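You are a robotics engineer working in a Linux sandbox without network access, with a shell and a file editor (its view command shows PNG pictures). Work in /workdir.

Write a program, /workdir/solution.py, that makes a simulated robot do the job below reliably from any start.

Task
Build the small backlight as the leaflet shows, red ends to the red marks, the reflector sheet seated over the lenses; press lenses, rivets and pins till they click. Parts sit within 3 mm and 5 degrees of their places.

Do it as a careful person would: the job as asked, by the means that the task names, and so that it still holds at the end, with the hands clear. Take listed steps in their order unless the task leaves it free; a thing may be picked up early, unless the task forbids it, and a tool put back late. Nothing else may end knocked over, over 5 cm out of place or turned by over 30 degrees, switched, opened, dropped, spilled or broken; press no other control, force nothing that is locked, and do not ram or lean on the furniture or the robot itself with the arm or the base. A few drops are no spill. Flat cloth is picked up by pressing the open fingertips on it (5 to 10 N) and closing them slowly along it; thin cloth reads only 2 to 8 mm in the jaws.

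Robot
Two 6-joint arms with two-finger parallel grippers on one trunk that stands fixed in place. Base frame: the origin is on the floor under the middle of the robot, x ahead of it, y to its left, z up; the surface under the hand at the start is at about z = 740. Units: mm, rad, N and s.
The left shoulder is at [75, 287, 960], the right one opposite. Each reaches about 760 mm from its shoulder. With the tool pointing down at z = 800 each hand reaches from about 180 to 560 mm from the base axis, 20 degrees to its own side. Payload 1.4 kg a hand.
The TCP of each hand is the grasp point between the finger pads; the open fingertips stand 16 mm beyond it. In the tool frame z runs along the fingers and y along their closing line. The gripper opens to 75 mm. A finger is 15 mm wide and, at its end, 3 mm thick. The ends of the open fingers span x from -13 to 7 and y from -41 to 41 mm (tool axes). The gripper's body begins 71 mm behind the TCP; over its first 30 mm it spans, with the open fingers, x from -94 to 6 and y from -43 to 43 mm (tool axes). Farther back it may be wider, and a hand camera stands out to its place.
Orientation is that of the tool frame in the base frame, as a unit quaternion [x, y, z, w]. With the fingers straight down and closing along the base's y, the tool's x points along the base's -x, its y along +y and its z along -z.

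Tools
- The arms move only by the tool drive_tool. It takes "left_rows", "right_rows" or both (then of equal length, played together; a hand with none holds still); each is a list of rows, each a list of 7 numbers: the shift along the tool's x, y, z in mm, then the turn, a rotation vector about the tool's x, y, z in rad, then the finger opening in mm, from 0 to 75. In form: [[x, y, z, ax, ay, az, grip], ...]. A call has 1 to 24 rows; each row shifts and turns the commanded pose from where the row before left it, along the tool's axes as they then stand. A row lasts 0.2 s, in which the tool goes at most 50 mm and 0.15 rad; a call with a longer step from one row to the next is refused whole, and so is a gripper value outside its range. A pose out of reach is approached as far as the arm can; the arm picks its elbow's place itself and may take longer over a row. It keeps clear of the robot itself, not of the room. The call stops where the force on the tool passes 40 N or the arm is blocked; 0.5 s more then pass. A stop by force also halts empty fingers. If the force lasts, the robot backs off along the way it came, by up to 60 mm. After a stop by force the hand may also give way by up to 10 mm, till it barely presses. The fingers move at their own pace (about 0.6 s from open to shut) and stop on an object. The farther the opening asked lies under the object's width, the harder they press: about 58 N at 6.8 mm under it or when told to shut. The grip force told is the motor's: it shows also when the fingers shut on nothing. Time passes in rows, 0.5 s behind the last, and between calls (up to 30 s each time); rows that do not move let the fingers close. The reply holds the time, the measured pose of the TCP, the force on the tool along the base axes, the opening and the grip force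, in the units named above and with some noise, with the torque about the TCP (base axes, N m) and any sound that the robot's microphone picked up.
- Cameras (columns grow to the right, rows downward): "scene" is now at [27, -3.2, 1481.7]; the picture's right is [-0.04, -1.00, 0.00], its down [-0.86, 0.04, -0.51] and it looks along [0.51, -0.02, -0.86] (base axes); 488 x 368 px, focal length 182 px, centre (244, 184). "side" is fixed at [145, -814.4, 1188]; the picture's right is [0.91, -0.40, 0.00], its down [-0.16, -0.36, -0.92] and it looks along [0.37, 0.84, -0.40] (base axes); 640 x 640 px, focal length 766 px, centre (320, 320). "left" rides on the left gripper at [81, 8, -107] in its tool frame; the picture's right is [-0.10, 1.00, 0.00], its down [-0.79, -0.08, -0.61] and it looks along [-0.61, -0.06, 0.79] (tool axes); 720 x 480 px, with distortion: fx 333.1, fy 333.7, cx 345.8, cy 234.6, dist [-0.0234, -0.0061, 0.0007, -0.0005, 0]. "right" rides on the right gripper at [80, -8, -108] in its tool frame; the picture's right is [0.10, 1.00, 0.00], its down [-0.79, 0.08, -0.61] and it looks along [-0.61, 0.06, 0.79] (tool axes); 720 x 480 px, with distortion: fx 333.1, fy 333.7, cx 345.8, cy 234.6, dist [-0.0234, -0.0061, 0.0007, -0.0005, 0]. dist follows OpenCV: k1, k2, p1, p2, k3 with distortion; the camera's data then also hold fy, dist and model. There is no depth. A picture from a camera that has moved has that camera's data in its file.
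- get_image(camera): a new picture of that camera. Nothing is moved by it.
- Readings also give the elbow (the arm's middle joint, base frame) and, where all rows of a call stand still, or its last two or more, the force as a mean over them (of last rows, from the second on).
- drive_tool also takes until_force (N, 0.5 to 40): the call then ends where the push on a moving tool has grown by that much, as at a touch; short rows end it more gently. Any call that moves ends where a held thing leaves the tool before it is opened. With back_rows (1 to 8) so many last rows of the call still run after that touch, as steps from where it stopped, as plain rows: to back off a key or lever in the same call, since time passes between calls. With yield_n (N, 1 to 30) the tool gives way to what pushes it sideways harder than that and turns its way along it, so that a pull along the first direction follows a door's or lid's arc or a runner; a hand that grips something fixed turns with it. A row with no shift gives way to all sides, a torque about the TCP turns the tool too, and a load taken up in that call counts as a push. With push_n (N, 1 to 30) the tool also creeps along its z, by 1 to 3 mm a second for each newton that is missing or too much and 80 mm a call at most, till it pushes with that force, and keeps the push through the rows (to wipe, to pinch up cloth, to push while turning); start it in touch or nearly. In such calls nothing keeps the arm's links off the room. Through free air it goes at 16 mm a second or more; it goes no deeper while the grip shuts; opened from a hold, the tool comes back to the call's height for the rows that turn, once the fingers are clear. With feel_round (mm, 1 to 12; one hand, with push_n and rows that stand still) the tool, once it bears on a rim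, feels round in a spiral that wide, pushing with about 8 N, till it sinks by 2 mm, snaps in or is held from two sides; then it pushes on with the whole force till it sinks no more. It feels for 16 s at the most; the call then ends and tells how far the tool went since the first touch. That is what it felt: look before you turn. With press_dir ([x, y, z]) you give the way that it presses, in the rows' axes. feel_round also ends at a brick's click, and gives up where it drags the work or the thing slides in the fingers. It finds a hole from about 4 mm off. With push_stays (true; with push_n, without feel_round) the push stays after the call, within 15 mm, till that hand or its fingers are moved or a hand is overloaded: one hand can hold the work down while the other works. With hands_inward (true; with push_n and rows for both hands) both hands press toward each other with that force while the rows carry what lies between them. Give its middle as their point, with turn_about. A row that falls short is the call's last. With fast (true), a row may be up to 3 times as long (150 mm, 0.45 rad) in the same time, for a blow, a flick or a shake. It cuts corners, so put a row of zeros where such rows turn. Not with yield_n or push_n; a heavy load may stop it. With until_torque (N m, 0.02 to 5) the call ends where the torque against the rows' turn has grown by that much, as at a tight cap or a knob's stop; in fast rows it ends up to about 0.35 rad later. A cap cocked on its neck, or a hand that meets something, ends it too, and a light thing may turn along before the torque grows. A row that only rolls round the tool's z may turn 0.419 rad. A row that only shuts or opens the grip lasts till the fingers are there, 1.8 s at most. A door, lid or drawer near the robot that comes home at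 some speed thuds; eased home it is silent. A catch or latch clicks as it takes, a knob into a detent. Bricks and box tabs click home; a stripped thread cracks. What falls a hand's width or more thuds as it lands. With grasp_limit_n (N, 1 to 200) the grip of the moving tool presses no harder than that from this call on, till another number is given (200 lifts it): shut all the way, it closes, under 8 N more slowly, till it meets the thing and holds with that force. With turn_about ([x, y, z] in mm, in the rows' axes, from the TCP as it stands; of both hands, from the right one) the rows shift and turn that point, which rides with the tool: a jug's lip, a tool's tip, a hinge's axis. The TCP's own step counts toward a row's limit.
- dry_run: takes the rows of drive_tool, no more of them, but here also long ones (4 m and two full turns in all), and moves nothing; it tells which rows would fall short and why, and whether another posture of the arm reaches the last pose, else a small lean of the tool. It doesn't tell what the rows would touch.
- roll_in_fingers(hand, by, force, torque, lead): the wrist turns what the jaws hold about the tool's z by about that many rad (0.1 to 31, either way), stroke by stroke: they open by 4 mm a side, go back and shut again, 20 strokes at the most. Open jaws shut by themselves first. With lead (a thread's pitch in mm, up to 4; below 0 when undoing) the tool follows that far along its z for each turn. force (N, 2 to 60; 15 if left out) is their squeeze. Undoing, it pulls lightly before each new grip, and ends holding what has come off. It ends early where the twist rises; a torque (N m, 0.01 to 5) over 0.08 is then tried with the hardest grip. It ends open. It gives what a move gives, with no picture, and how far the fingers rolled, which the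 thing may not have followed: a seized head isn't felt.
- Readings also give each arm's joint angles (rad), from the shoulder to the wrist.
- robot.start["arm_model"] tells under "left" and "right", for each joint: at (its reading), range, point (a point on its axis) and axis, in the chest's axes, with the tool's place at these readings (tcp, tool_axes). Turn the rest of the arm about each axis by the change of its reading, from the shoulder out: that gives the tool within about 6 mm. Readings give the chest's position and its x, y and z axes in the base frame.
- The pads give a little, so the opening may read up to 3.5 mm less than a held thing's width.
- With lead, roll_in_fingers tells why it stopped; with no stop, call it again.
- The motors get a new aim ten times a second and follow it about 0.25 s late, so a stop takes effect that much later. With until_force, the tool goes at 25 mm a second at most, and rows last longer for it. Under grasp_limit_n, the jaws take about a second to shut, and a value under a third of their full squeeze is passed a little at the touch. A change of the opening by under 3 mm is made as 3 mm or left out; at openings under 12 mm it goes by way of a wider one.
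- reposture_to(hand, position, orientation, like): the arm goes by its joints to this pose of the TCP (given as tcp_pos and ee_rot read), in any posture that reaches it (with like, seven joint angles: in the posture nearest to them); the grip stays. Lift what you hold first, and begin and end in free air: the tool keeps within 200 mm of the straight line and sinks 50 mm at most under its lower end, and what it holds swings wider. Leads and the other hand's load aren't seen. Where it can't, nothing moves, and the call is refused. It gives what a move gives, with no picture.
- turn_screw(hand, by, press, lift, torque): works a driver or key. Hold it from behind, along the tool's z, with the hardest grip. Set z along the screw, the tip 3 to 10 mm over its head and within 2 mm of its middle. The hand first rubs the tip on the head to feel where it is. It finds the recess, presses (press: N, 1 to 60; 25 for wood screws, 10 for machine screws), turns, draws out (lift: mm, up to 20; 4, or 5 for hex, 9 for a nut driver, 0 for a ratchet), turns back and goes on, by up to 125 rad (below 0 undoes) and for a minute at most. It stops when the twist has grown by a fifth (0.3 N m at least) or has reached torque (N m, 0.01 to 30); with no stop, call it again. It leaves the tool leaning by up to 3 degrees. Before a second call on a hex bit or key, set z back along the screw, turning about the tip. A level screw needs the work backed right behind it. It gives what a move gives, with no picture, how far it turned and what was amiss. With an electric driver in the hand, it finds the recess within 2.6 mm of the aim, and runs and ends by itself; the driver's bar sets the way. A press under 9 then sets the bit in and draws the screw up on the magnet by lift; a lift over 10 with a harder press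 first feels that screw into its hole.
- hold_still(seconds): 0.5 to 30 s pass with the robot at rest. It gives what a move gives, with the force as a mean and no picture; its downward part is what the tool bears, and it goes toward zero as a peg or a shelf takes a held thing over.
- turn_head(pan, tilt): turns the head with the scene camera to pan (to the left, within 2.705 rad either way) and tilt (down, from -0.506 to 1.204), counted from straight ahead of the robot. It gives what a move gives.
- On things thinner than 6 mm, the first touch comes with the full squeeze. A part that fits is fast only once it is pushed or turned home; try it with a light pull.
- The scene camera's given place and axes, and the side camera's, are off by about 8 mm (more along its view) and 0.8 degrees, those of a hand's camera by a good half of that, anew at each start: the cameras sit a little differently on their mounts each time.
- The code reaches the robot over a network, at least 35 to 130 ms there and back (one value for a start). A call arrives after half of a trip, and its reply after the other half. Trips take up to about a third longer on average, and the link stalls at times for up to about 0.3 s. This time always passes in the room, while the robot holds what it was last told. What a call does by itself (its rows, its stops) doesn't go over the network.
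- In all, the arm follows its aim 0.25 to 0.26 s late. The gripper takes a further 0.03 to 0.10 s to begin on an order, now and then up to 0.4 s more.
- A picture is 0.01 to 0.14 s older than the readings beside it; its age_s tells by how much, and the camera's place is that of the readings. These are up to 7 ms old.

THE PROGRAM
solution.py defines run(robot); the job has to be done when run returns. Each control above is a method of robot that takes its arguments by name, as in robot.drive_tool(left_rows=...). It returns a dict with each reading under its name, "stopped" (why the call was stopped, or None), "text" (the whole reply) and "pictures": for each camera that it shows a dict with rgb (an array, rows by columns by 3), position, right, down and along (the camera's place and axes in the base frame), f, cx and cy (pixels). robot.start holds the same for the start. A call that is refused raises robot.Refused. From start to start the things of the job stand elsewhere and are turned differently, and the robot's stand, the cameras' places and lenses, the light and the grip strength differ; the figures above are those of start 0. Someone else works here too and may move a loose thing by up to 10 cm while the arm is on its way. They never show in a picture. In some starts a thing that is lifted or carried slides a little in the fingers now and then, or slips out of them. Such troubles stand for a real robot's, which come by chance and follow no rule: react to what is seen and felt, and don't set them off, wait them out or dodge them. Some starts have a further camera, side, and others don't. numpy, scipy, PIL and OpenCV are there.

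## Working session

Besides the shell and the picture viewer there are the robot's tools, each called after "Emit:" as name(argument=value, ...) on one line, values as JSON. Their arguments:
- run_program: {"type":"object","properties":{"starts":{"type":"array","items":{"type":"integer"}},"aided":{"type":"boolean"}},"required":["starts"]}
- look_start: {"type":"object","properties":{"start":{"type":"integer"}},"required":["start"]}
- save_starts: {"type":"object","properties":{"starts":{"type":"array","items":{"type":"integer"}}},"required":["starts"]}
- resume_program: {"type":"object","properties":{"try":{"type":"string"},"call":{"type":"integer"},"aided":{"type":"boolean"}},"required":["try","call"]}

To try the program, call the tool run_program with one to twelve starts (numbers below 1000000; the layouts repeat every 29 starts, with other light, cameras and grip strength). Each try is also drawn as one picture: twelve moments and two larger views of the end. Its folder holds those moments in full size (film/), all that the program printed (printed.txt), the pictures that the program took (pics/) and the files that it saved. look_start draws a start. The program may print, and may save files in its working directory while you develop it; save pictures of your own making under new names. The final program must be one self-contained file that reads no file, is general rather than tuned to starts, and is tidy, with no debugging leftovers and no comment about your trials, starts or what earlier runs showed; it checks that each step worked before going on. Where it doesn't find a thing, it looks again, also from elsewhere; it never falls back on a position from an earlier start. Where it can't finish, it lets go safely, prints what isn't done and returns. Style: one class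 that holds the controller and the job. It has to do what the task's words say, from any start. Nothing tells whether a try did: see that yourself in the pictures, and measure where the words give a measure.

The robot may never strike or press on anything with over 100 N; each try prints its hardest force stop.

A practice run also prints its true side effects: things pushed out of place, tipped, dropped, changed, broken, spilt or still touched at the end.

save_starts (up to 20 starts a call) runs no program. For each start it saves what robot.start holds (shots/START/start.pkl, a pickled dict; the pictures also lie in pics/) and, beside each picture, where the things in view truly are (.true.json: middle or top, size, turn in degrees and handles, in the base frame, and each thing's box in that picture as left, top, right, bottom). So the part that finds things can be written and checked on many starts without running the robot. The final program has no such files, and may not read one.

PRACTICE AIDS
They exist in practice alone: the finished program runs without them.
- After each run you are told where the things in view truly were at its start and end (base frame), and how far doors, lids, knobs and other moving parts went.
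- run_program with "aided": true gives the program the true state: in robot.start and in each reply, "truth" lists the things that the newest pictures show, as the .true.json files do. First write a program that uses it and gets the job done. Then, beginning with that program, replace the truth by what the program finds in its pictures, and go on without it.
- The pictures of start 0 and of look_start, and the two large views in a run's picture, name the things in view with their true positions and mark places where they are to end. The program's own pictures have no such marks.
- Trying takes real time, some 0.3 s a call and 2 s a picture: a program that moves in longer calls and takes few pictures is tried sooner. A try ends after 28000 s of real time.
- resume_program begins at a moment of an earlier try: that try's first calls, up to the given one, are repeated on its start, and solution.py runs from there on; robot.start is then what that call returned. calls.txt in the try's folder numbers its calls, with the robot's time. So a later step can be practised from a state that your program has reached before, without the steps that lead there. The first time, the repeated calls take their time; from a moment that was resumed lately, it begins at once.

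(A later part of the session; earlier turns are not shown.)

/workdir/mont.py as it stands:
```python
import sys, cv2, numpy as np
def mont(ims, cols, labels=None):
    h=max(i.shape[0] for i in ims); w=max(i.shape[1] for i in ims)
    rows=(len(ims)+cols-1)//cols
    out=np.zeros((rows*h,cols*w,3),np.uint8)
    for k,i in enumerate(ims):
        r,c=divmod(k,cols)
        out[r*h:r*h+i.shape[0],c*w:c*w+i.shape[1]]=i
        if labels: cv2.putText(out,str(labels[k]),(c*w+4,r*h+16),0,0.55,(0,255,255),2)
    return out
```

```bash
cd /workdir; ls runs/003_start0 runs/003_start0/pics | head -90 | tr '\n' ' '; head -c 6500 runs/003_start0/printed.txt; head -5 runs/003_start0/calls.txt
```

```text
runs/003_start0: calls.txt film film.png log.pkl pics printed.txt solution.py  runs/003_start0/pics: 000_left.json 000_left.png 000_right.json 000_right.png 000_scene.json 000_scene.png 000_side.json 000_side.png 002_left.json 002_left.png 027_left.json 027_left.png 029_left.json 029_left.png 032_left.json 032_left.png 033_scene.json 033_scene.png 035_left.json 035_left.png 037_left.json 037_left.png 040_left.json 040_left.png 042_left.json 042_left.png 044_left.json 044_left.png 046_left.json 046_left.png 048_left.json 048_left.png 051_left.json 051_left.png 053_left.json 053_left.png 055_left.json 055_left.png 059_right.json 059_right.png 061_right.json 061_right.png 063_right.json 063_right.png 065_right.json 065_right.png 068_right.json 068_right.png 070_right.json 070_right.png /workdir/runs/003_start0 ['Refused', 'start']
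## 1 drive_tool 1.26 [] None
  err [ 0.4 -0.4  0.5] [ 0.46 -0.11  0.23] [0.8, -0.7, 0.8] [0.005, 0.052, 0.0, 1.888, 1.199, 1.58, 0.009]
time_s: 2.0
left_tcp_pos: [300.4, 299.6, 950.5]
left_ee_rot: [-0.002, 1.0, 0.004, 0.001]
left_wrist_force: [0.8, -0.7, 0.8]
left_wrist_torque: [0.03, 0.02, 0.02]
left_width: 75.0
left_grip_force: 0.1
left_joint angles: [0.005, 0.052, 0.0, 1.888, 1.199, 1.58, 0.009]
left_elbow: [93.9, 299.9, 1224.0]
right_tcp_pos: [342.4, -250.5, 965.0]
right_ee_rot: [0.0, 1.0, 0.002, 0.002]
right_wrist_force: [0.9, -0.5, 0.2]
right_wrist_torque: [-0.01, -0.03, -0.02]
right_width: 75.0
right_grip_force: 0.1
right_joint angles: [0.15, 0.216, 0.0, 1.642, 1.278, 1.569, 0.148]
right_elbow: [136.0, -289.2, 1218.1]
left joints allow a turn about the tool's z of: [2.094, -2.094]
chest position: [-0.1, 0.2, 960.0]
chest axes: [[1.0, 0.0, 0.0], [0.0, 1.0, 0.0], [0.0, 0.0, 1.0]]
head pan, tilt: [-0.044, 1.03]
['stopped', 'text', 'time_s', 'left_tcp_pos', 'left_ee_rot', 'left_wrist_force', 'left_wrist_torque', 'left_width', 'left_grip_force', 'left_joint angles', 'left_elbow', 'right_tcp_pos', 'right_ee_rot', 'right_wrist_force', 'right_wrist_torque', 'right_width', 'right_grip_force', 'right_joint angles', 'right_elbow', "left joints allow a turn about the tool's z of", 'chest position', 'chest axes', 'head pan, tilt', 'truth', 'pictures']
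## 2 get_image 1.42 ['left'] None
taken
['stopped', 'text', 'taken', 'truth', 'pictures']
## 3 drive_tool 0.62 [] None
[300.4 299.6 950.5]
## 4 drive_tool 0.59 [] None
[300.4 299.6 950.5]
## 5 drive_tool 0.53 [] None
[300.3 299.6 950.4]
## 6 drive_tool 0.52 [] None
[300.2 300.7 950.4] [0.002, 0.052, 0.0, 1.89, 1.199, 1.58, 0.005] [-1.7, -0.7, -0.1]
## 7 drive_tool 1.24 [] None
[300.4 302.4 949.9] [-0.005, 0.052, 0.0, 1.892, 1.196, 1.58, -0.002] [0.0, -0.1, 0.1]
## 8 drive_tool 0.51 [] None
[300.4 303.8 950.1] [-0.009, 0.052, 0.0, 1.89, 1.197, 1.58, -0.005] [-0.2, 0.0, -0.5]
## 9 drive_tool 0.51 [] None
[300.3 304.4 949.9] [-0.01, 0.052, 0.0, 1.89, 1.197, 1.58, -0.009] [-0.8, -0.4, 0.4]
## 10 drive_tool 0.55 [] None
[300.3 305.  950.2] [-0.014, 0.052, 0.0, 1.89, 1.197, 1.58, -0.01] [-0.7, -0.6, -0.4]
## 11 drive_tool 0.55 [] None
[300.2 305.5 950.2] [-0.016, 0.052, 0.0, 1.89, 1.197, 1.578, -0.012] [-1.0, -1.0, -0.4]
## 12 drive_tool 0.48 [] None
[300.1 307.4 950.1] [-0.023, 0.052, 0.0, 1.89, 1.197, 1.58, -0.019] [-1.1, 0.0, -0.4]
## 13 drive_tool 0.47 [] None
[300.4 308.2 950.1] [-0.024, 0.052, 0.0, 1.89, 1.197, 1.578, -0.021] [-1.7, 0.2, 0.1]
## 14 drive_tool 0.97 [] None
[300.3 307.5 950.1] [-0.021, 0.052, 0.0, 1.89, 1.197, 1.578, -0.021] [-0.4, 0.0, -0.7]
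## 15 drive_tool 0.47 [] None
[300.5 306.7 950.2] [-0.019, 0.052, 0.0, 1.89, 1.197, 1.578, -0.019] [0.1, 1.2, 0.0]
## 16 drive_tool 0.5 [] None
[299.9 306.  950. ] [-0.016, 0.051, 0.0, 1.892, 1.196, 1.578, -0.017] [0.8, 0.6, 0.0]
## 17 drive_tool 0.51 [] None
[300.  304.2 950. ] [-0.01, 0.051, 0.0, 1.892, 1.197, 1.578, -0.012] [-0.6, 1.1, -0.1]
## 18 drive_tool 0.63 [] None
[299.8 303.7 950. ] [-0.009, 0.051, 0.0, 1.892, 1.197, 1.578, -0.009] [-0.7, -0.1, 0.7]
## 19 drive_tool 0.59 [] None
[299.8 303.3 950. ] [-0.007, 0.051, 0.0, 1.892, 1.197, 1.578, -0.009] [-0.3, 0.0, -0.5]
## 20 drive_tool 0.59 [] None
[299.9 302.  949.9] [-0.002, 0.051, 0.0, 1.892, 1.197, 1.578, -0.003] [-0.2, 0.3, -1.1]
## 21 drive_tool 0.91 [] None
[299.8 301.4 950.1] [0.0, 0.051, 0.0, 1.892, 1.197, 1.578, -0.002] [0.1, 0.1, -0.7]
## 22 dry_run 0.23 [] None
{'stopped': None, 'text': 'left hand would fall short: row 1 (row 1: joint 4 at its end (1 is at the shoulder); short by 295.0 mm and 0.0 rad; no clear posture reaches the last pose from here)', 'left hand would fall short': 'row 1 (row 1: joint 4 at its end (1 is at the shoulder); short by 295.0 mm and 0.0 rad; no clear posture reaches the last pose from here)', 'truth': [{'name': 'small backlight pan', 'centre': [487.0, 126.0, 759.0], 'size': [371.0, 218.0, 39.0], 'yaw': -87.0, 'tilt': 0, 'foot_top_z': [740.0, 779.0]}, {'name': 'short backlight strip', 'centre': [455.0, -123.0, 765.0], 'size': [270.0, 18.0, 6.0], 'yaw': 0.0, 'tilt': 0, 'foot_top_z': [762.0, 767.0]}, {'name': 'short backlight strip', 'centre': [455.0, -173.0, 765.0], 'size': [270.0, 18.0, 6.0], 'yaw': 0.0, 'tilt': 0, 'foot_top_z': [762.0, 767.0]}, {'name': 'small reflector sheet', 'centre': [473.0, 517.0, 753.0], 'size': [348.0, 198.0, 27.0], 'yaw': 159.0, 'tilt': 0, 'foot_top_z':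 [740.0, 767.0]}, {'name': 'clip-on lens', 'centre': [310.0, -230.0, 765.0], 'size': [19.0, 19.0, 9.0], 'yaw': -90.0, 'tilt': 0, 'foot_top_z': [761.0, 770.0]}, {'name': 'clip-on lens', 'centre': [352.0, -230.0, 765.0], 'size': [19.0, 19.0, 9.0], 'yaw': -90.0, 'tilt': 0, 'foot_top_z': [761.0, 770.0]}, {'name': 'clip-on lens', 'centre': [394.0, -230.0, 765.0], 'size': [19.0, 19.0, 9.0], 'yaw': -90.0, 'tilt': 0, 'foot_top_z': [761.0, 770.0]}, {'name': 'clip-on lens', 'centre': [436.0, -230.0, 765.0], 'size': [19.0, 19.0, 9.0], 'yaw': -90.0, 'tilt': 0, 'foot_top_z': [761.0, 770.0]}, {'name': 'clip-on lens', 'centre': [310.0, -280.0, 765.0], 'size': [19.0, 19.0, 9.0], 'yaw': -90.0, 'tilt': 0, 'foot_top_z': [761.0, 770.0]}, {'name': 'clip-on lens', 'centre': [352.0, -280.0, 765.0], 'size': [19.0, 19.0, 9.0], 'yaw': -90.0, 'tilt': 0, 'foot_top_z': [761.0, 770.0]}, {'name': 'clip-on lens', 'centre': [394.0, -280.0, 765.0], 'size': [19.0, 19.0, 9.0], 'yaw': -90.0, 'tilt': 0, 'foot_top_z': [761.0, 770.0]}, {'name': 'clip-on lens', 'centre': [436.0, -280.0, 765.0], 'size': [19.0, 19.0, 9.0], 'yaw': -90.0, 'tilt': 0, 'foot_top_z': [761.0, 770.0]}, {'name': 'push rivet', 'centre': [641.0, 73.0, 749.0], 'size': [14.0, 14.0, 18.0], 'yaw': -132.0, 'tilt': 0, 'foot_top_z': [740.0, 758.0]}, {'name': 'push rivet', 'centre': [682.0, -120.0, 749.0], 'size': [14.0, 14.0, 18.0], 'yaw': 154.0, 'tilt': 0, 'foot_top_z': [740.0, 758.0]}, {'name': 'push rivet', 'centre': [341.0, -365.0, 749.0], 'size': [14.0, 14.0, 18.0], 'yaw': 163.0, 'tilt': 0, 'foot_top_z': [740.0, 758.0]}, {'name': 'push rivet', 'centre': [756.0, -175.0, 749.0], 'size': [14.0, 14.0, 18.0], 'yaw': -159.0, 'tilt': 0, 'foot_top_z': [740.0, 758.0]}], 'pictures': {}}
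## 23 drive_tool 1.52 [] None
  err [-24.  -24.9  -0.1] [ 0.34 -0.11  0.34] [0.2, 0.1, 1.3] [-0.386, 0.843, 0.0, 0.749, 1.546, 1.576, -0.38]
## 24 get_image 1.31 ['left'] None
## 25 drive_tool 0.78 [] None
  err [ 1.6 -1.9 -3.8] [-0.34 -0.11 -0.23] [0.7, 0.5, 1.0] [-0.1 2.0 s drive_tool
2 2.1 s get_image
3 3.0 s drive_tool
4 3.8 s drive_tool
5 4.6 s drive_tool
```

```bash
cd /workdir; grep -A1 -E "^## (23|25|27|30|32|34) " runs/003_start0/printed.txt; python3 -c "
import cv2
from mont import mont
P='runs/003_start0/pics/'
ims=[cv2.rotate(cv2.imread(P+f'{n:03d}_left.png'),cv2.ROTATE_180) for n in (27,29,35,37,44,48)]
cv2.imwrite('tmp/m.png',mont(ims,2))
ims=[cv2.rotate(cv2.imread(P+f'{n:03d}_right.png'),cv2.ROTATE_180) for n in (59,61,63,65,68,70)]
cv2.imwrite('tmp/m2.png',mont(ims,2))"
```

```text
## 23 drive_tool 1.52 [] None
  err [-24.  -24.9  -0.1] [ 0.34 -0.11  0.34] [0.2, 0.1, 1.3] [-0.386, 0.843, 0.0, 0.749, 1.546, 1.576, -0.38]
--
## 25 drive_tool 0.78 [] None
  err [ 1.6 -1.9 -3.8] [-0.34 -0.11 -0.23] [0.7, 0.5, 1.0] [-0.517, 0.75, 0.0, 1.328, 1.065, 1.564, -0.52]
--
## 27 drive_tool 0.84 [] None
  err [-70.4   2.9  -5.4] [-0.8   1.15 -0.57] [4.2, 2.2, -1.9] [-0.405, 1.278, 0.0, 0.344, 1.543, 1.566, -0.417]
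--
## 30 drive_tool 1.92 [] None
  err [  1.   64.5 -14.2] [ 0.23 -1.95  0.11] [3.9, -0.7, 1.3] [0.225, 1.016, 0.0, 0.56, 1.534, 1.581, 0.227]
--
## 32 drive_tool 0.83 [] None
  err [-2.1  0.5 -0.4] [0.34 0.57 0.46] [-7.2, 0.6, 0.2] [0.204, 1.016, 0.0, 0.915, 1.223, 1.574, 0.211]
--
## 34 drive_tool 0.98 [] None
  err [ 1.6 44.6  1.6] [-0.46 -0.69 -0.11] [-1.4, 1.3, 0.9] [0.4, 1.337, 0.0, 0.269, 1.52, 1.569, 0.398]
```

View /workdir/tmp/m.png

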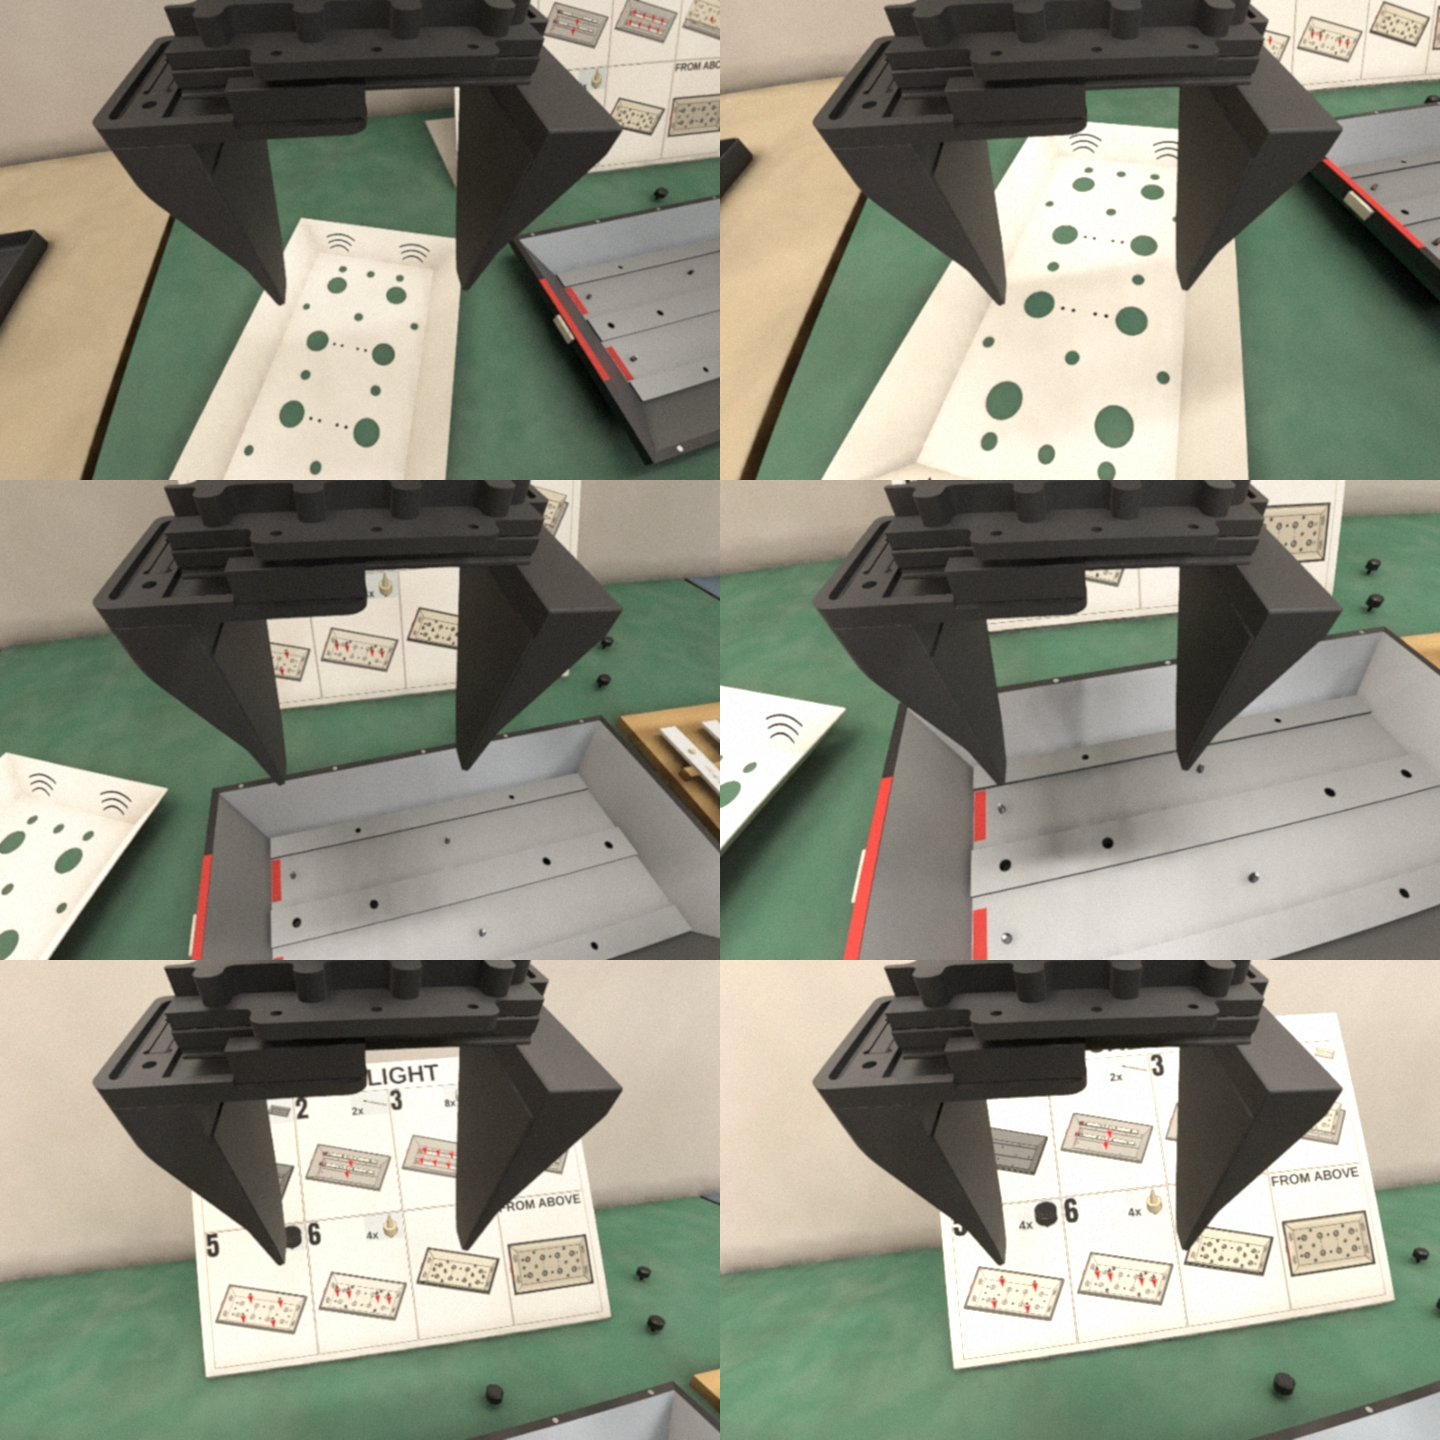

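View /workdir/tmp/m2.png

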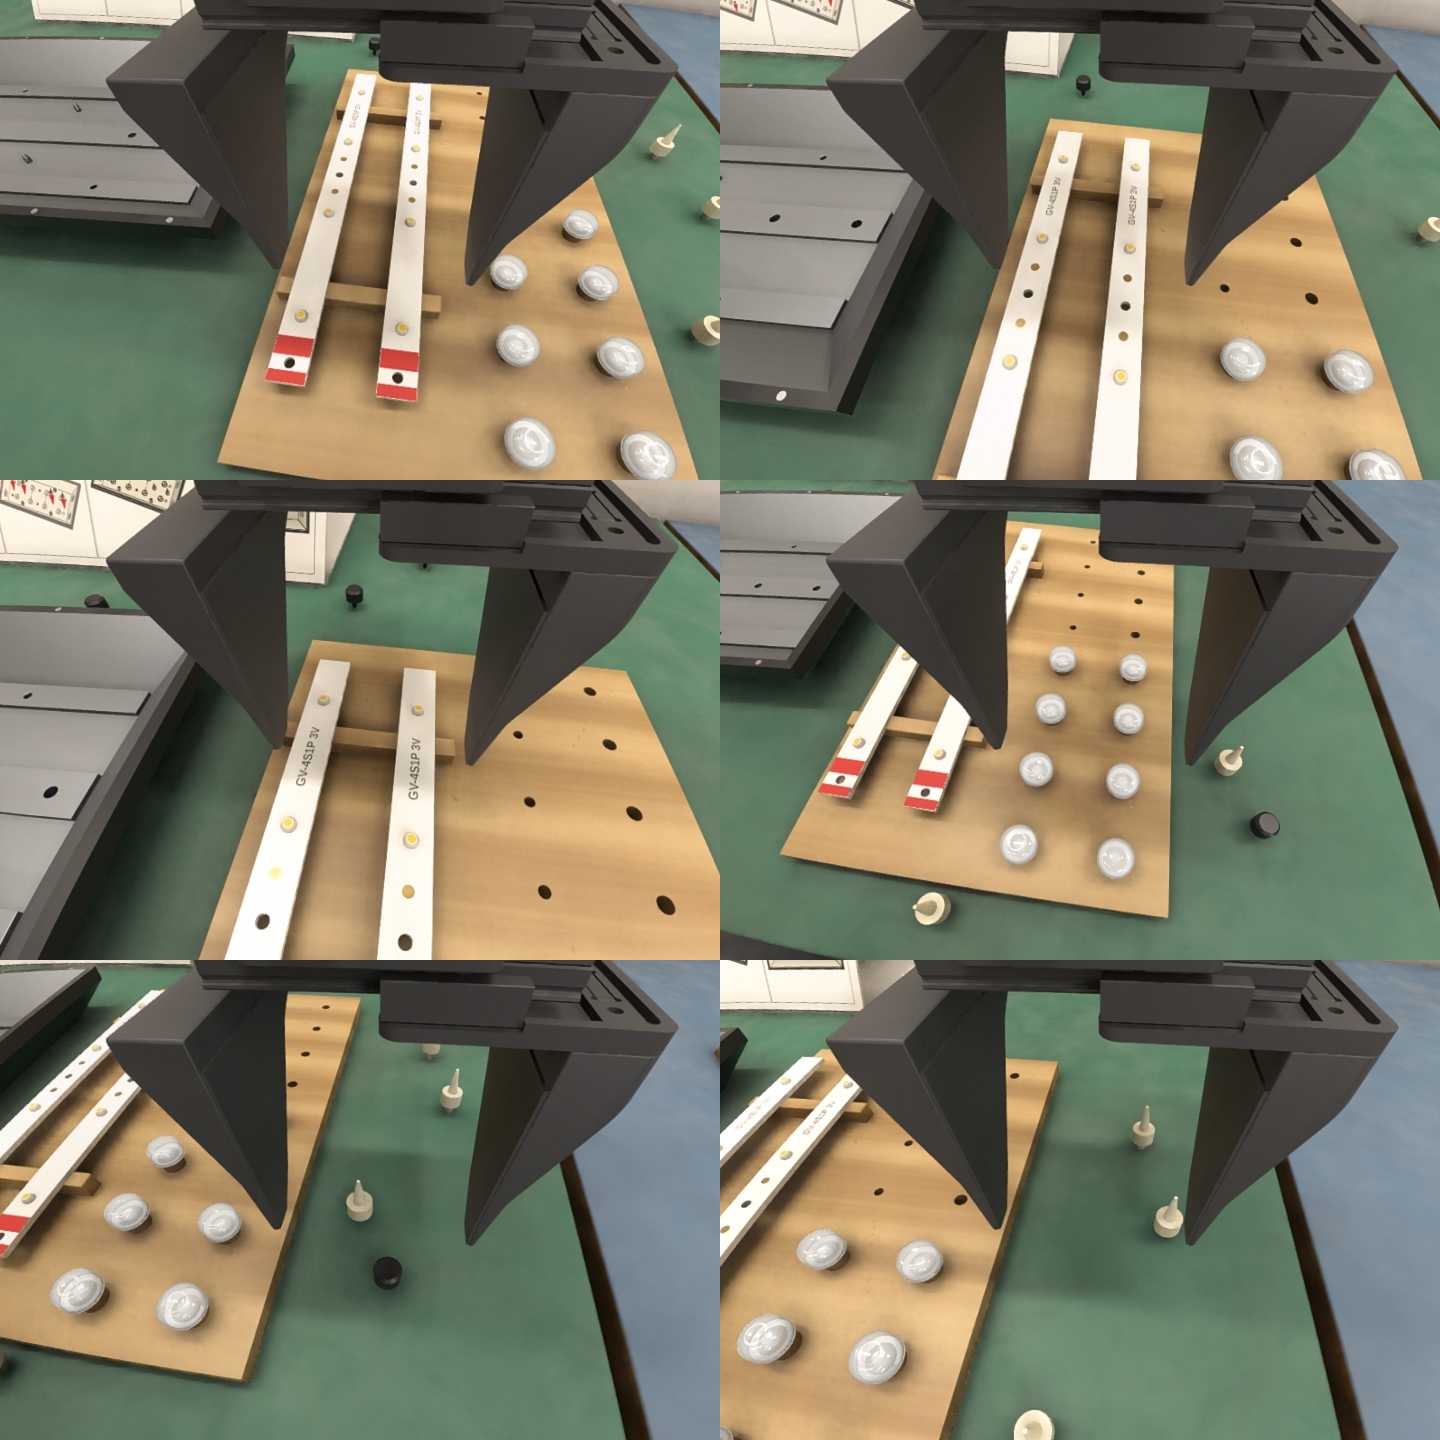

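```bash
cd /workdir; cat > tmp/kin0.py <<'E'
import pickle, numpy as np
from scipy.spatial.transform import Rotation as Rot
np.set_printoptions(precision=3,suppress=True,linewidth=200)
for h in ('left','right'):
    out=[]
    for s in range(32):
        m=pickle.load(open(f'shots/{s}/start.pkl','rb'))['arm_model'][h]
        idx=[0,1,3,4,5,6]
        at=np.array(m['at'])[idx]; P=np.array(m['point'])[idx]; A=np.array(m['axis'])[idx]
        tcp=np.array(m['tcp']); ax=np.array(m['tool_axes'])
        ref=np.array([0,0,np.pi/2,np.pi/2,np.pi/2,0])
        P=np.vstack([P,tcp]); A=np.vstack([A,ax])
        for j in range(6):
            R=Rot.from_rotvec(A[j]/np.linalg.norm(A[j])*(ref[j]-at[j])).as_matrix()
            P[j+1:]=(P[j+1:]-P[j])@R.T+P[j]; A[j+1:]=A[j+1:]@R.T
        out.append(np.vstack([P,A]))
    out=np.array(out); print(h); print(np.hstack([out.mean(0),out.std(0)]))
E
python3 tmp/kin0.py
```

```text
left
[[ 60.    300.    -40.9     0.      0.      0.   ]
 [ 80.005 299.981  -0.      0.027   0.024   0.   ]
 [ 80.002 299.979 264.001   0.028   0.028   0.028]
 [325.001 299.972 323.989   0.03    0.033   0.036]
 [364.504 300.003 249.997   0.031   0.029   0.032]
 [325.001 299.993 214.69    0.03    0.026   0.034]
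 [281.012 299.982  83.697   0.041   0.031   0.034]
 [  0.      0.     -1.      0.      0.      0.   ]
 [  0.      1.      0.      0.      0.      0.   ]
 [  0.      1.     -0.      0.      0.      0.   ]
 [  0.      1.     -0.      0.      0.      0.   ]
 [  1.     -0.      0.      0.      0.      0.   ]
 [ -0.      0.      1.      0.      0.      0.   ]
 [ -1.      0.     -0.      0.      0.      0.   ]
 [  0.      1.     -0.      0.      0.      0.   ]
 [  0.     -0.     -1.      0.      0.      0.   ]]
right
[[  60.    -300.     -40.9      0.       0.       0.   ]
 [  80.003 -299.982   -0.       0.03     0.029    0.   ]
 [  79.993 -299.971  263.999    0.033    0.023    0.03 ]
 [ 324.998 -299.986  323.992    0.039    0.03     0.035]
 [ 364.5   -300.006  250.001    0.033    0.032    0.029]
 [ 325.007 -300.001  214.691    0.027    0.031    0.035]
 [ 281.004 -299.988   83.692    0.038    0.026    0.031]
 [   0.       0.       1.       0.       0.       0.   ]
 [   0.       1.       0.       0.       0.       0.   ]
 [   0.       1.      -0.       0.       0.       0.   ]
 [   0.       1.      -0.       0.       0.       0.   ]
 [  -1.       0.      -0.       0.       0.       0.   ]
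 [   0.       0.      -1.       0.       0.       0.   ]
 [  -1.      -0.      -0.       0.       0.       0.   ]
 [  -0.       1.       0.       0.       0.       0.   ]
 [   0.       0.      -1.       0.       0.       0.   ]]
```

```bash
cd /workdir
cat > kin.py <<'E'
import numpy as np, cv2
from scipy.spatial.transform import Rotation as Rot
DOWN=np.array([[-1.,0,0],[0,1,0],[0,0,-1]])
def rv(v): return Rot.from_rotvec(np.array(v,float)).as_matrix()
def Rz(a): return rv([0,0,np.radians(a)])
def Ry(a): return rv([0,np.radians(a),0])
def Rx(a): return rv([np.radians(a),0,0])
REF=np.array([0,0,1,1,1,0])*np.pi/2
SIGN={'left':np.array([-1,1,1,1,-1,-1.]),'right':np.ones(6)}
BASE={'left':np.array([60,300,960.]),'right':np.array([60,-300,960.])}
AX=np.array([[0,0,1],[0,1,0],[0,1,0],[0,1,0],[-1,0,0],[0,0,-1.]])
LINK=np.array([[20,0,0],[0,0,264],[245,0,60],[0,0,-74],[0,0,0],[-44,0,-166.3]])
RANGE=np.array([[-2.58309, 3.01942], [-1.53589, 2.05949], [0.24, 3.05433], [-1.53589, 1.53589], [0.03491, 3.10669], [-2.05949, 2.05949]])
def canon(h,j): return SIGN[h]*(np.array(j)[[0,1,3,4,5,6]]-REF)
def fk(h,q,full=False):
    p=BASE[h].copy(); R=np.eye(3); P=[];A=[];Rs=[]
    for i in range(6):
        P.append(p); A.append(R@AX[i]); R=R@rv(AX[i]*q[i]); p=p+R@LINK[i]; Rs.append(R)
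    if full: return p,R@DOWN,np.array(P),np.array(A),Rs
    return p,R@DOWN
def ik(h,p,R,m=0.03):
    W=np.array(p)-166.3*R[:,2]-44*R[:,0]-BASE[h]
    q1=np.arctan2(W[1],W[0])
    a,b,c=Rot.from_matrix(rv([0,0,-q1])@R@DOWN.T).as_euler('YXZ')
    r=np.hypot(W[0],W[1])-20+74*np.sin(a); z=W[2]+74*np.cos(a)
    d=np.hypot(r,z); L1=264;L2=np.hypot(245,60)
    ce=(d*d-L1*L1-L2*L2)/(2*L1*L2)
    if abs(ce)>1: return None
    e=np.arccos(ce)
    q2=np.arctan2(r,z)-np.arctan2(L2*np.sin(e),L1+L2*ce)
    q3=e-np.arctan2(245,60)
    q=np.array([q1,q2,q3,a-q2-q3,-b,-c])
    j=SIGN[h]*q+REF
    if (j<RANGE[:,0]+m).any() or (j>RANGE[:,1]-m).any(): return None
    return q
K=np.array([[333.1,0,345.8],[0,333.7,234.6],[0,0,1]]); DIST=np.array([-0.0234,-0.0061,0.0007,-0.0005,0])
def camR(p): 
    return Rot.from_matrix(np.array([p['right'],p['down'],p['along']]).T).as_matrix()
E
python3 -c "
from kin import *
import pickle
np.set_printoptions(precision=3,suppress=True,linewidth=200)
L=pickle.load(open('runs/003_start0/log.pkl','rb'))
for i,(n,k,o) in enumerate(L):
    if n=='get_image' and k['camera'] in('left','right'):
        h=k['camera']; r=L[i-1][2]; q=canon(h,r[h+'_joint angles']); p,R=fk(h,q)
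        c=o['pictures'][h]
        qq=ik(h,p,R,-0.2)
        print(h,p-r[h+'_tcp_pos'],None if qq is None else abs(qq-q).max().round(5),camR(c).T@(r[h+'_tcp_pos']-c['position']),Rot.from_matrix(R.T@camR(c)).as_rotvec(),r[h+'_joint angles'][3],r['chest position'])
"
```

```text
left [0.092 0.332 0.276] 0.0 [ -0.714  -0.76  134.319] [-0.496 -0.547  1.601] 1.888 [-0.1, 0.2, 960.0]
left [-0.285  0.2    0.154] 0.0 [  0.137   0.336 133.734] [-0.492 -0.546  1.603] 0.749 [-0.1, 0.2, 960.0]
left [-0.013 -0.03   0.016] 0.0 [ -0.331  -0.945 134.083] [-0.498 -0.546  1.602] 1.328 [-0.1, 0.2, 960.0]
left [-0.038 -0.225 -0.396] 0.0 [ -0.793  -1.834 134.699] [-0.501 -0.548  1.601] 0.344 [-0.1, 0.2, 960.0]
left [0.169 0.11  0.365] 0.0 [ -0.341   0.166 133.878] [-0.495 -0.542  1.603] 0.56 [-0.1, 0.2, 960.0]
left [-0.141  0.071 -0.513] 0.0 [ -0.101  -1.45  133.804] [-0.499 -0.548  1.601] 0.915 [-0.1, 0.2, 960.0]
left [ 0.17  -0.217  0.029] 0.0 [ -0.485  -1.823 133.8  ] [-0.499 -0.549  1.6  ] 0.269 [-0.1, 0.2, 960.0]
left [ 0.221 -0.18   0.521] 0.0 [ -0.419  -1.262 134.496] [-0.497 -0.546  1.601] 0.606 [-0.1, 0.2, 960.0]
left [-0.05  -0.361 -0.095] 0.0 [ -0.608  -1.327 134.448] [-0.499 -0.546  1.601] 0.314 [-0.1, 0.2, 960.0]
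left [-0.329 -0.184  0.263] 0.0 [ -0.349  -2.685 134.011] [-0.502 -0.553  1.599] 0.297 [-0.2, 0.2, 960.0]
left [-0.375 -0.473 -0.421] 0.0 [ -0.254  -1.772 134.583] [-0.5   -0.55   1.601] 0.298 [-0.1, 0.2, 960.0]
left [ 0.268 -0.03   0.08 ] 0.0 [ -0.514  -0.992 134.329] [-0.496 -0.546  1.604] 0.272 [-0.1, 0.2, 960.0]
left [ 0.028  0.781 -0.096] 0.0 [ -1.014  -1.322 134.622] [-0.498 -0.548  1.602] 0.255 [-0.1, 0.2, 960.0]
left [-0.392 -0.04  -0.122] 0.0 [ -0.311  -2.146 134.619] [-0.501 -0.551  1.6  ] 0.251 [-0.1, 0.2, 960.0]
right [-0.43  -0.21  -0.108] 0.0 [  0.21   -2.267 133.438] [-0.534 -0.486  1.415] 1.796 [-0.1, 0.2, 960.0]
right [-0.318 -0.283 -0.113] 0.0 [  0.454  -2.491 133.09 ] [-0.536 -0.484  1.416] 1.248 [-0.1, 0.2, 960.0]
right [ 0.128 -0.39  -0.678] 0.0 [ -0.314  -5.091 132.157] [-0.547 -0.491  1.414] 0.279 [-0.1, 0.2, 960.0]
right [ 0.194 -0.104 -0.012] 0.0 [  0.152  -2.152 133.514] [-0.533 -0.482  1.415] 1.918 [-0.1, 0.2, 960.0]
right [-0.297 -0.143  0.194] 0.0 [  0.196  -2.25  133.824] [-0.534 -0.483  1.416] 2.007 [-0.1, 0.2, 960.0]
right [-0.067 -0.279  0.11 ] 0.0 [  0.197  -2.664 133.256] [-0.535 -0.484  1.414] 1.447 [-0.1, 0.2, 960.0]
```

```bash
cd /workdir; cat > xlib.py <<'E'
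import numpy as np, pickle, time
from kin import *
def orient(h,p,twist=0,tilt=0,lean=0):
    """twist about vertical from the radial direction, tilt about tool y (camera under), lean outward radially"""
    az=np.degrees(np.arctan2(p[1]-BASE[h][1],p[0]-BASE[h][0]))
    return Rz(az)@Ry(-lean)@Rz(twist)@Ry(-tilt)@DOWN
class X:
    def __init__(s,robot):
        s.r=robot; s.last=robot.start; s.log=[('start',None,robot.start,'')]
        s.grip={h:75 if robot.start[h+'_width']>70 else 0 for h in BASE}; s.cmd={h:s.pose(h) for h in BASE}; s.tag=''
    def call(s,name,**k):
        o=getattr(s.r,name)(**k); s.log.append((name,k,o,s.tag))
        if 'left_tcp_pos' in o: s.last=o
        if o.get('stopped'): print('##',len(s.log)-1,name,o['stopped'])
        return o
    def pose(s,h):
        return np.array(s.last[h+'_tcp_pos']),fk(h,canon(h,s.last[h+'_joint angles']))[1]
    def pic(s,h,tag=None):
        if tag: s.tag=tag
        return s.call('get_image',camera=h)['pictures'][h]
    def go(s,h,p,R,still=3,step=35,**kw):
        p0,R0=s.cmd[h]; p=np.array(p,float)
        if ik(h,p,R) is None: print('unreachable',h,p); return None
        def par(p,R):
            az=np.arctan2(p[1]-BASE[h][1],p[0]-BASE[h][0])
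            return Rot.from_matrix(rv([0,0,-az])@R@DOWN.T).as_euler('YXZ')
        e0,e1=par(p0,R0),par(p,R)
        n=int(max(np.linalg.norm(p-p0)/step,(np.abs(e1-e0).sum()+np.linalg.norm(p-p0)/300)/0.14))+1
        rows=[];pc,Rc=p0,R0
        for i in range(1,n+1):
            t=i/n; pn=p0+(p-p0)*t; az=np.arctan2(pn[1]-BASE[h][1],pn[0]-BASE[h][0])
            Rn=rv([0,0,az])@Rot.from_euler('YXZ',e0+(e1-e0)*t).as_matrix()@DOWN
            rows.append([*(Rc.T@(pn-pc)),*Rot.from_matrix(Rc.T@Rn).as_rotvec(),s.grip[h]]); pc,Rc=pn,Rn
        rows+=[[0]*6+[s.grip[h]]]*still
        rows=[[float(v) for v in r] for r in rows]
        for i in range(0,len(rows),24):
            o=s.call('drive_tool',**{h+'_rows':rows[i:i+24]},**kw)
            if o['stopped']: break
        s.cmd[h]=s.pose(h) if o['stopped'] else (p,R)
        return o
    def open(s,h,w,n=4,**kw):
        s.grip[h]=w
        return s.call('drive_tool',**{h+'_rows':[[0]*6+[w]]*n},**kw)
    def save(s): pickle.dump(s.log,open('log.pkl','wb'))
E
cat > solution.py <<'E'
import sys; sys.path.insert(0,'/workdir')
from xlib import *
def run(robot):
    x=X(robot); rng=np.random.default_rng(0)
    def views(h,n,c,sp,zr,tag,tw=100):
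        k=0
        while k<n:
            tgt=np.array([c[0]+rng.uniform(-1,1)*sp[0],c[1]+rng.uniform(-1,1)*sp[1],750])
            z=rng.uniform(*zr); twist=rng.uniform(-tw,tw); tilt=rng.uniform(-25,10); lean=rng.uniform(-5,25)
            R=orient(h,tgt,twist,tilt,lean); d=R@np.array([-0.45,0,0.89])
            p=tgt+d*(z-750)/d[2]
            if ik(h,p,R,0.1) is None or p[0]>560: continue
            x.go(h,p,R); x.pic(h,tag); k+=1
    try:
        x.go('right',[330,-330,900],DOWN)
        x.go('left',[380,250,880],DOWN)
        views('left',36,(487,126),(30,100),(815,920),'pan')
        x.go('left',[380,400,880],DOWN)
        views('left',14,(473,517),(90,40),(820,920),'sheet')
        x.go('left',[440,525,800],DOWN)
        for w in (75,55,35,18,0):
            x.open('left',w); x.pic('left','fingers')
        x.open('left',75)
        x.go('left',[440,525,860],DOWN)
        x.go('left',[250,500,900],DOWN)
        views('right',20,(450,-205),(120,50),(815,920),'board')
        views('right',10,(487,40),(30,50),(830,920),'pan',40)
        x.go('right',[400,-200,860],DOWN)
        x.go('right',[480,-255,810],DOWN)
        for w in (75,55,35,18,0):
            x.open('right',w); x.pic('right','fingers')
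        x.go('right',[400,-255,900],DOWN)
        x.go('right',[250,-500,900],DOWN)
        x.pic('scene','scene')
    finally:
        x.save()
E
```

```text
(no output)
```

Emit:
run_program(starts=[0,29], aided=true)

```text
start 0: the program ran to its end; ended at 401 s after 208 calls; force stops 0; side effects: none; picture: runs/004_start0/film.png
truly, at the start (base frame, mm): small backlight pan middle [487.0, 126.0, 759.0], turned -87.0 degrees; short backlight strip middle [455.0, -123.0, 765.0], turned 0.0 degrees; short backlight strip middle [455.0, -173.0, 765.0], turned 0.0 degrees; small reflector sheet middle [473.0, 517.0, 753.0], turned 159.0 degrees; clip-on lens middle [310.0, -230.0, 765.0], turned -90.0 degrees; clip-on lens middle [352.0, -230.0, 765.0], turned -90.0 degrees; clip-on lens middle [394.0, -230.0, 765.0], turned -90.0 degrees; clip-on lens middle [436.0, -230.0, 765.0], turned -90.0 degrees; clip-on lens middle [310.0, -280.0, 765.0], turned -90.0 degrees; clip-on lens middle [352.0, -280.0, 765.0], turned -90.0 degrees; clip-on lens middle [394.0, -280.0, 765.0], turned -90.0 degrees; clip-on lens middle [436.0, -280.0, 765.0], turned -90.0 degrees; push rivet middle [641.0, 73.0, 749.0], turned -132.0 degrees; push rivet middle [682.0, -120.0, 749.0], turned 154.0 degrees; push rivet middle [341.0, -365.0, 749.0], turned 163.0 degrees; push rivet middle [756.0, -175.0, 749.0], turned -159.0 degrees
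truly, at the end (base frame, mm): small backlight pan middle [487.0, 126.0, 759.0], turned -87.0 degrees; short backlight strip middle [455.0, -123.0, 765.0], turned 0.0 degrees; short backlight strip middle [455.0, -173.0, 765.0], turned 0.0 degrees; small reflector sheet middle [473.0, 517.0, 753.0], turned 159.0 degrees; clip-on lens middle [310.0, -230.0, 765.0], turned -90.0 degrees; clip-on lens middle [352.0, -230.0, 765.0], turned -90.0 degrees; clip-on lens middle [394.0, -230.0, 765.0], turned -90.0 degrees; clip-on lens middle [436.0, -230.0, 765.0], turned -90.0 degrees; clip-on lens middle [310.0, -280.0, 765.0], turned -90.0 degrees; clip-on lens middle [352.0, -280.0, 765.0], turned -90.0 degrees; clip-on lens middle [394.0, -280.0, 765.0], turned -90.0 degrees; clip-on lens middle [436.0, -280.0, 765.0], turned -90.0 degrees; push rivet middle [641.0, 73.0, 749.0], turned -132.0 degrees; push rivet middle [682.0, -120.0, 749.0], turned 154.0 degrees; push rivet middle [341.0, -365.0, 749.0], turned 163.0 degrees; push rivet middle [756.0, -175.0, 749.0], turned -159.0 degrees

start 29: the program ran to its end; ended at 388 s after 208 calls; force stops 0; side effects: none; picture: runs/004_start29/film.png
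truly, at the start (base frame, mm): small backlight pan middle [487.0, 126.0, 759.0], turned -87.0 degrees; short backlight strip middle [455.0, -123.0, 765.0], turned 0.0 degrees; short backlight strip middle [455.0, -173.0, 765.0], turned 0.0 degrees; small reflector sheet middle [473.0, 517.0, 753.0], turned 159.0 degrees; clip-on lens middle [310.0, -230.0, 765.0], turned -90.0 degrees; clip-on lens middle [352.0, -230.0, 765.0], turned -90.0 degrees; clip-on lens middle [394.0, -230.0, 765.0], turned -90.0 degrees; clip-on lens middle [436.0, -230.0, 765.0], turned -90.0 degrees; clip-on lens middle [310.0, -280.0, 765.0], turned -90.0 degrees; clip-on lens middle [352.0, -280.0, 765.0], turned -90.0 degrees; clip-on lens middle [394.0, -280.0, 765.0], turned -90.0 degrees; clip-on lens middle [436.0, -280.0, 765.0], turned -90.0 degrees; push rivet middle [641.0, 73.0, 749.0], turned -132.0 degrees; push rivet middle [682.0, -120.0, 749.0], turned 154.0 degrees; push rivet middle [341.0, -365.0, 749.0], turned 163.0 degrees; push rivet middle [756.0, -175.0, 749.0], turned -159.0 degrees
truly, at the end (base frame, mm): small backlight pan middle [487.0, 126.0, 759.0], turned -87.0 degrees; short backlight strip middle [455.0, -123.0, 765.0], turned 0.0 degrees; short backlight strip middle [455.0, -173.0, 765.0], turned 0.0 degrees; small reflector sheet middle [473.0, 517.0, 753.0], turned 159.0 degrees; clip-on lens middle [310.0, -230.0, 765.0], turned -90.0 degrees; clip-on lens middle [352.0, -230.0, 765.0], turned -90.0 degrees; clip-on lens middle [394.0, -230.0, 765.0], turned -90.0 degrees; clip-on lens middle [436.0, -230.0, 765.0], turned -90.0 degrees; clip-on lens middle [310.0, -280.0, 765.0], turned -90.0 degrees; clip-on lens middle [352.0, -280.0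, 765.0], turned -90.0 degrees; clip-on lens middle [394.0, -280.0, 765.0], turned -90.0 degrees; clip-on lens middle [436.0, -280.0, 765.0], turned -90.0 degrees; push rivet middle [641.0, 73.0, 749.0], turned -132.0 degrees; push rivet middle [682.0, -120.0, 749.0], turned 154.0 degrees; push rivet middle [341.0, -365.0, 749.0], turned 163.0 degrees; push rivet middle [756.0, -175.0, 749.0], turned -159.0 degrees
```

```bash
cd /workdir; df -h . | tail -1; du -sh runs/004_start0; cat > an.py <<'E'
import pickle, numpy as np, cv2
from kin import *
from mont import mont
np.set_printoptions(precision=2,suppress=True,linewidth=200)
def load(run):
    L=pickle.load(open(f'/workdir/runs/{run}/log.pkl','rb')); V=[]; last=L[0][2]
    for i,e in enumerate(L):
        n,k,o=e[:3]
        if 'left_tcp_pos' in o: last=o
        if n=='get_image':
            h=k['camera']; c=o['pictures'][h]
            v=dict(i=i,h=h,tag=e[3],rgb=c['rgb'],R=camR(c),p=np.array(c['position']),rd=last,pic=c,truth=o.get('truth'))
            if h in BASE: v['q']=canon(h,last[h+'_joint angles']); v['w']=last[h+'_width']; v['tcp']=np.array(last[h+'_tcp_pos'])
            V.append(v)
    return V
def proj(R,p,P):
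    c=(np.atleast_2d(P)-p)@R
    return cv2.projectPoints(c,np.zeros(3),np.zeros(3),K,DIST)[0][:,0]
def rays(uv):
    n=cv2.undistortPoints(np.array(uv,float).reshape(-1,1,2),K,DIST)[:,0]
    return np.c_[n,np.ones(len(n))]
def hit(R,p,uv,z):
    d=rays(uv)@R.T
    return p+d*((z-p[2])/d[:,2])[:,None]
def ortho(rgb,R,p,c,yaw,size,z,s=2):
    xs=(np.arange(size[0]*s)+.5)/s-size[0]/2; ys=size[1]/2-(np.arange(size[1]*s)+.5)/s
    Xg,Yg=np.meshgrid(xs,ys); P=np.c_[Xg.ravel(),Yg.ravel(),0*Xg.ravel()]@Rz(yaw).T+[c[0],c[1],z]
    cc=(P-p)@R; ok=(cc[:,2]>1)&(np.hypot(cc[:,0],cc[:,1])<1.6*cc[:,2])
    x=cc[:,0]/cc[:,2];y=cc[:,1]/cc[:,2];r=x*x+y*y;k=1+DIST[0]*r+DIST[1]*r*r
    u=(x*k+2*DIST[2]*x*y+DIST[3]*(r+2*x*x))*K[0,0]+K[0,2]; v=(y*k+DIST[2]*(r+2*y*y)+2*DIST[3]*x*y)*K[1,1]+K[1,2]
    u[~ok]=-9
    return cv2.remap(rgb,u.reshape(Xg.shape).astype('f4'),v.reshape(Xg.shape).astype('f4'),cv2.INTER_CUBIC)
def save(name,im): cv2.imwrite('/workdir/tmp/'+name+'.png',im[...,::-1] if im.ndim==3 else im)
E
python3 -c "
from an import *
V=load('004_start0')
P=[v for v in V if v['tag']=='pan']
ims=[ortho(v['rgb'],v['R'],v['p'],(487,126),-87,(400,250),746,1) for v in P[:12]]
S=[v for v in V if v['tag']=='sheet']
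ims+=[ortho(v['rgb'],v['R'],v['p'],(473,517),159,(400,250),741,1) for v in S[:4]]
S=[v for v in V if v['tag']=='board']
ims+=[ortho(v['rgb'],v['R'],v['p'],(455,-205),0,(400,250),760,1) for v in S[:4]]
save('m',mont(ims,4,list(range(20))))
for h in BASE:
  for run in ('004_start0','004_start29'):
    A=[]
    for v in load(run):
        if v['h']==h:
            p,R=fk(h,v['q']); A.append(np.r_[v['R'].T@(v['tcp']-v['p']),R.T@(v['p']-v['tcp']),np.degrees(Rot.from_matrix(R.T@v['R']).as_rotvec()),p-v['tcp']])
    print(h,np.mean(A,0),np.std(A,0))
"
```

```text
/dev/vda        252G  1.9G   80G   3% /
141M	runs/004_start0
left [  -0.26   -1.18  134.12   80.74    8.15 -106.79  -28.45  -31.36   91.77    0.02    0.08    0.04] [0.38 0.34 0.21 0.34 0.4  0.16 0.07 0.06 0.04 0.26 0.27 0.33]
left [  -0.2    -2.19  134.01   79.82    8.09 -107.36  -28.39  -31.36   91.76    0.01   -0.02    0.08] [0.32 0.28 0.24 0.45 0.34 0.15 0.08 0.09 0.06 0.23 0.28 0.32]
right [   0.21   -2.2   133.65   79.71   -8.11 -107.    -30.62  -27.71   81.1     0.06   -0.07    0.04] [0.23 0.18 0.22 0.29 0.3  0.17 0.07 0.06 0.05 0.3  0.26 0.35]
right [   0.37   -1.82  133.71   79.87   -8.15 -106.94  -30.5   -27.69   81.13   -0.01    0.09   -0.01] [0.33 0.35 0.22 0.38 0.24 0.16 0.07 0.08 0.06 0.23 0.26 0.27]
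```

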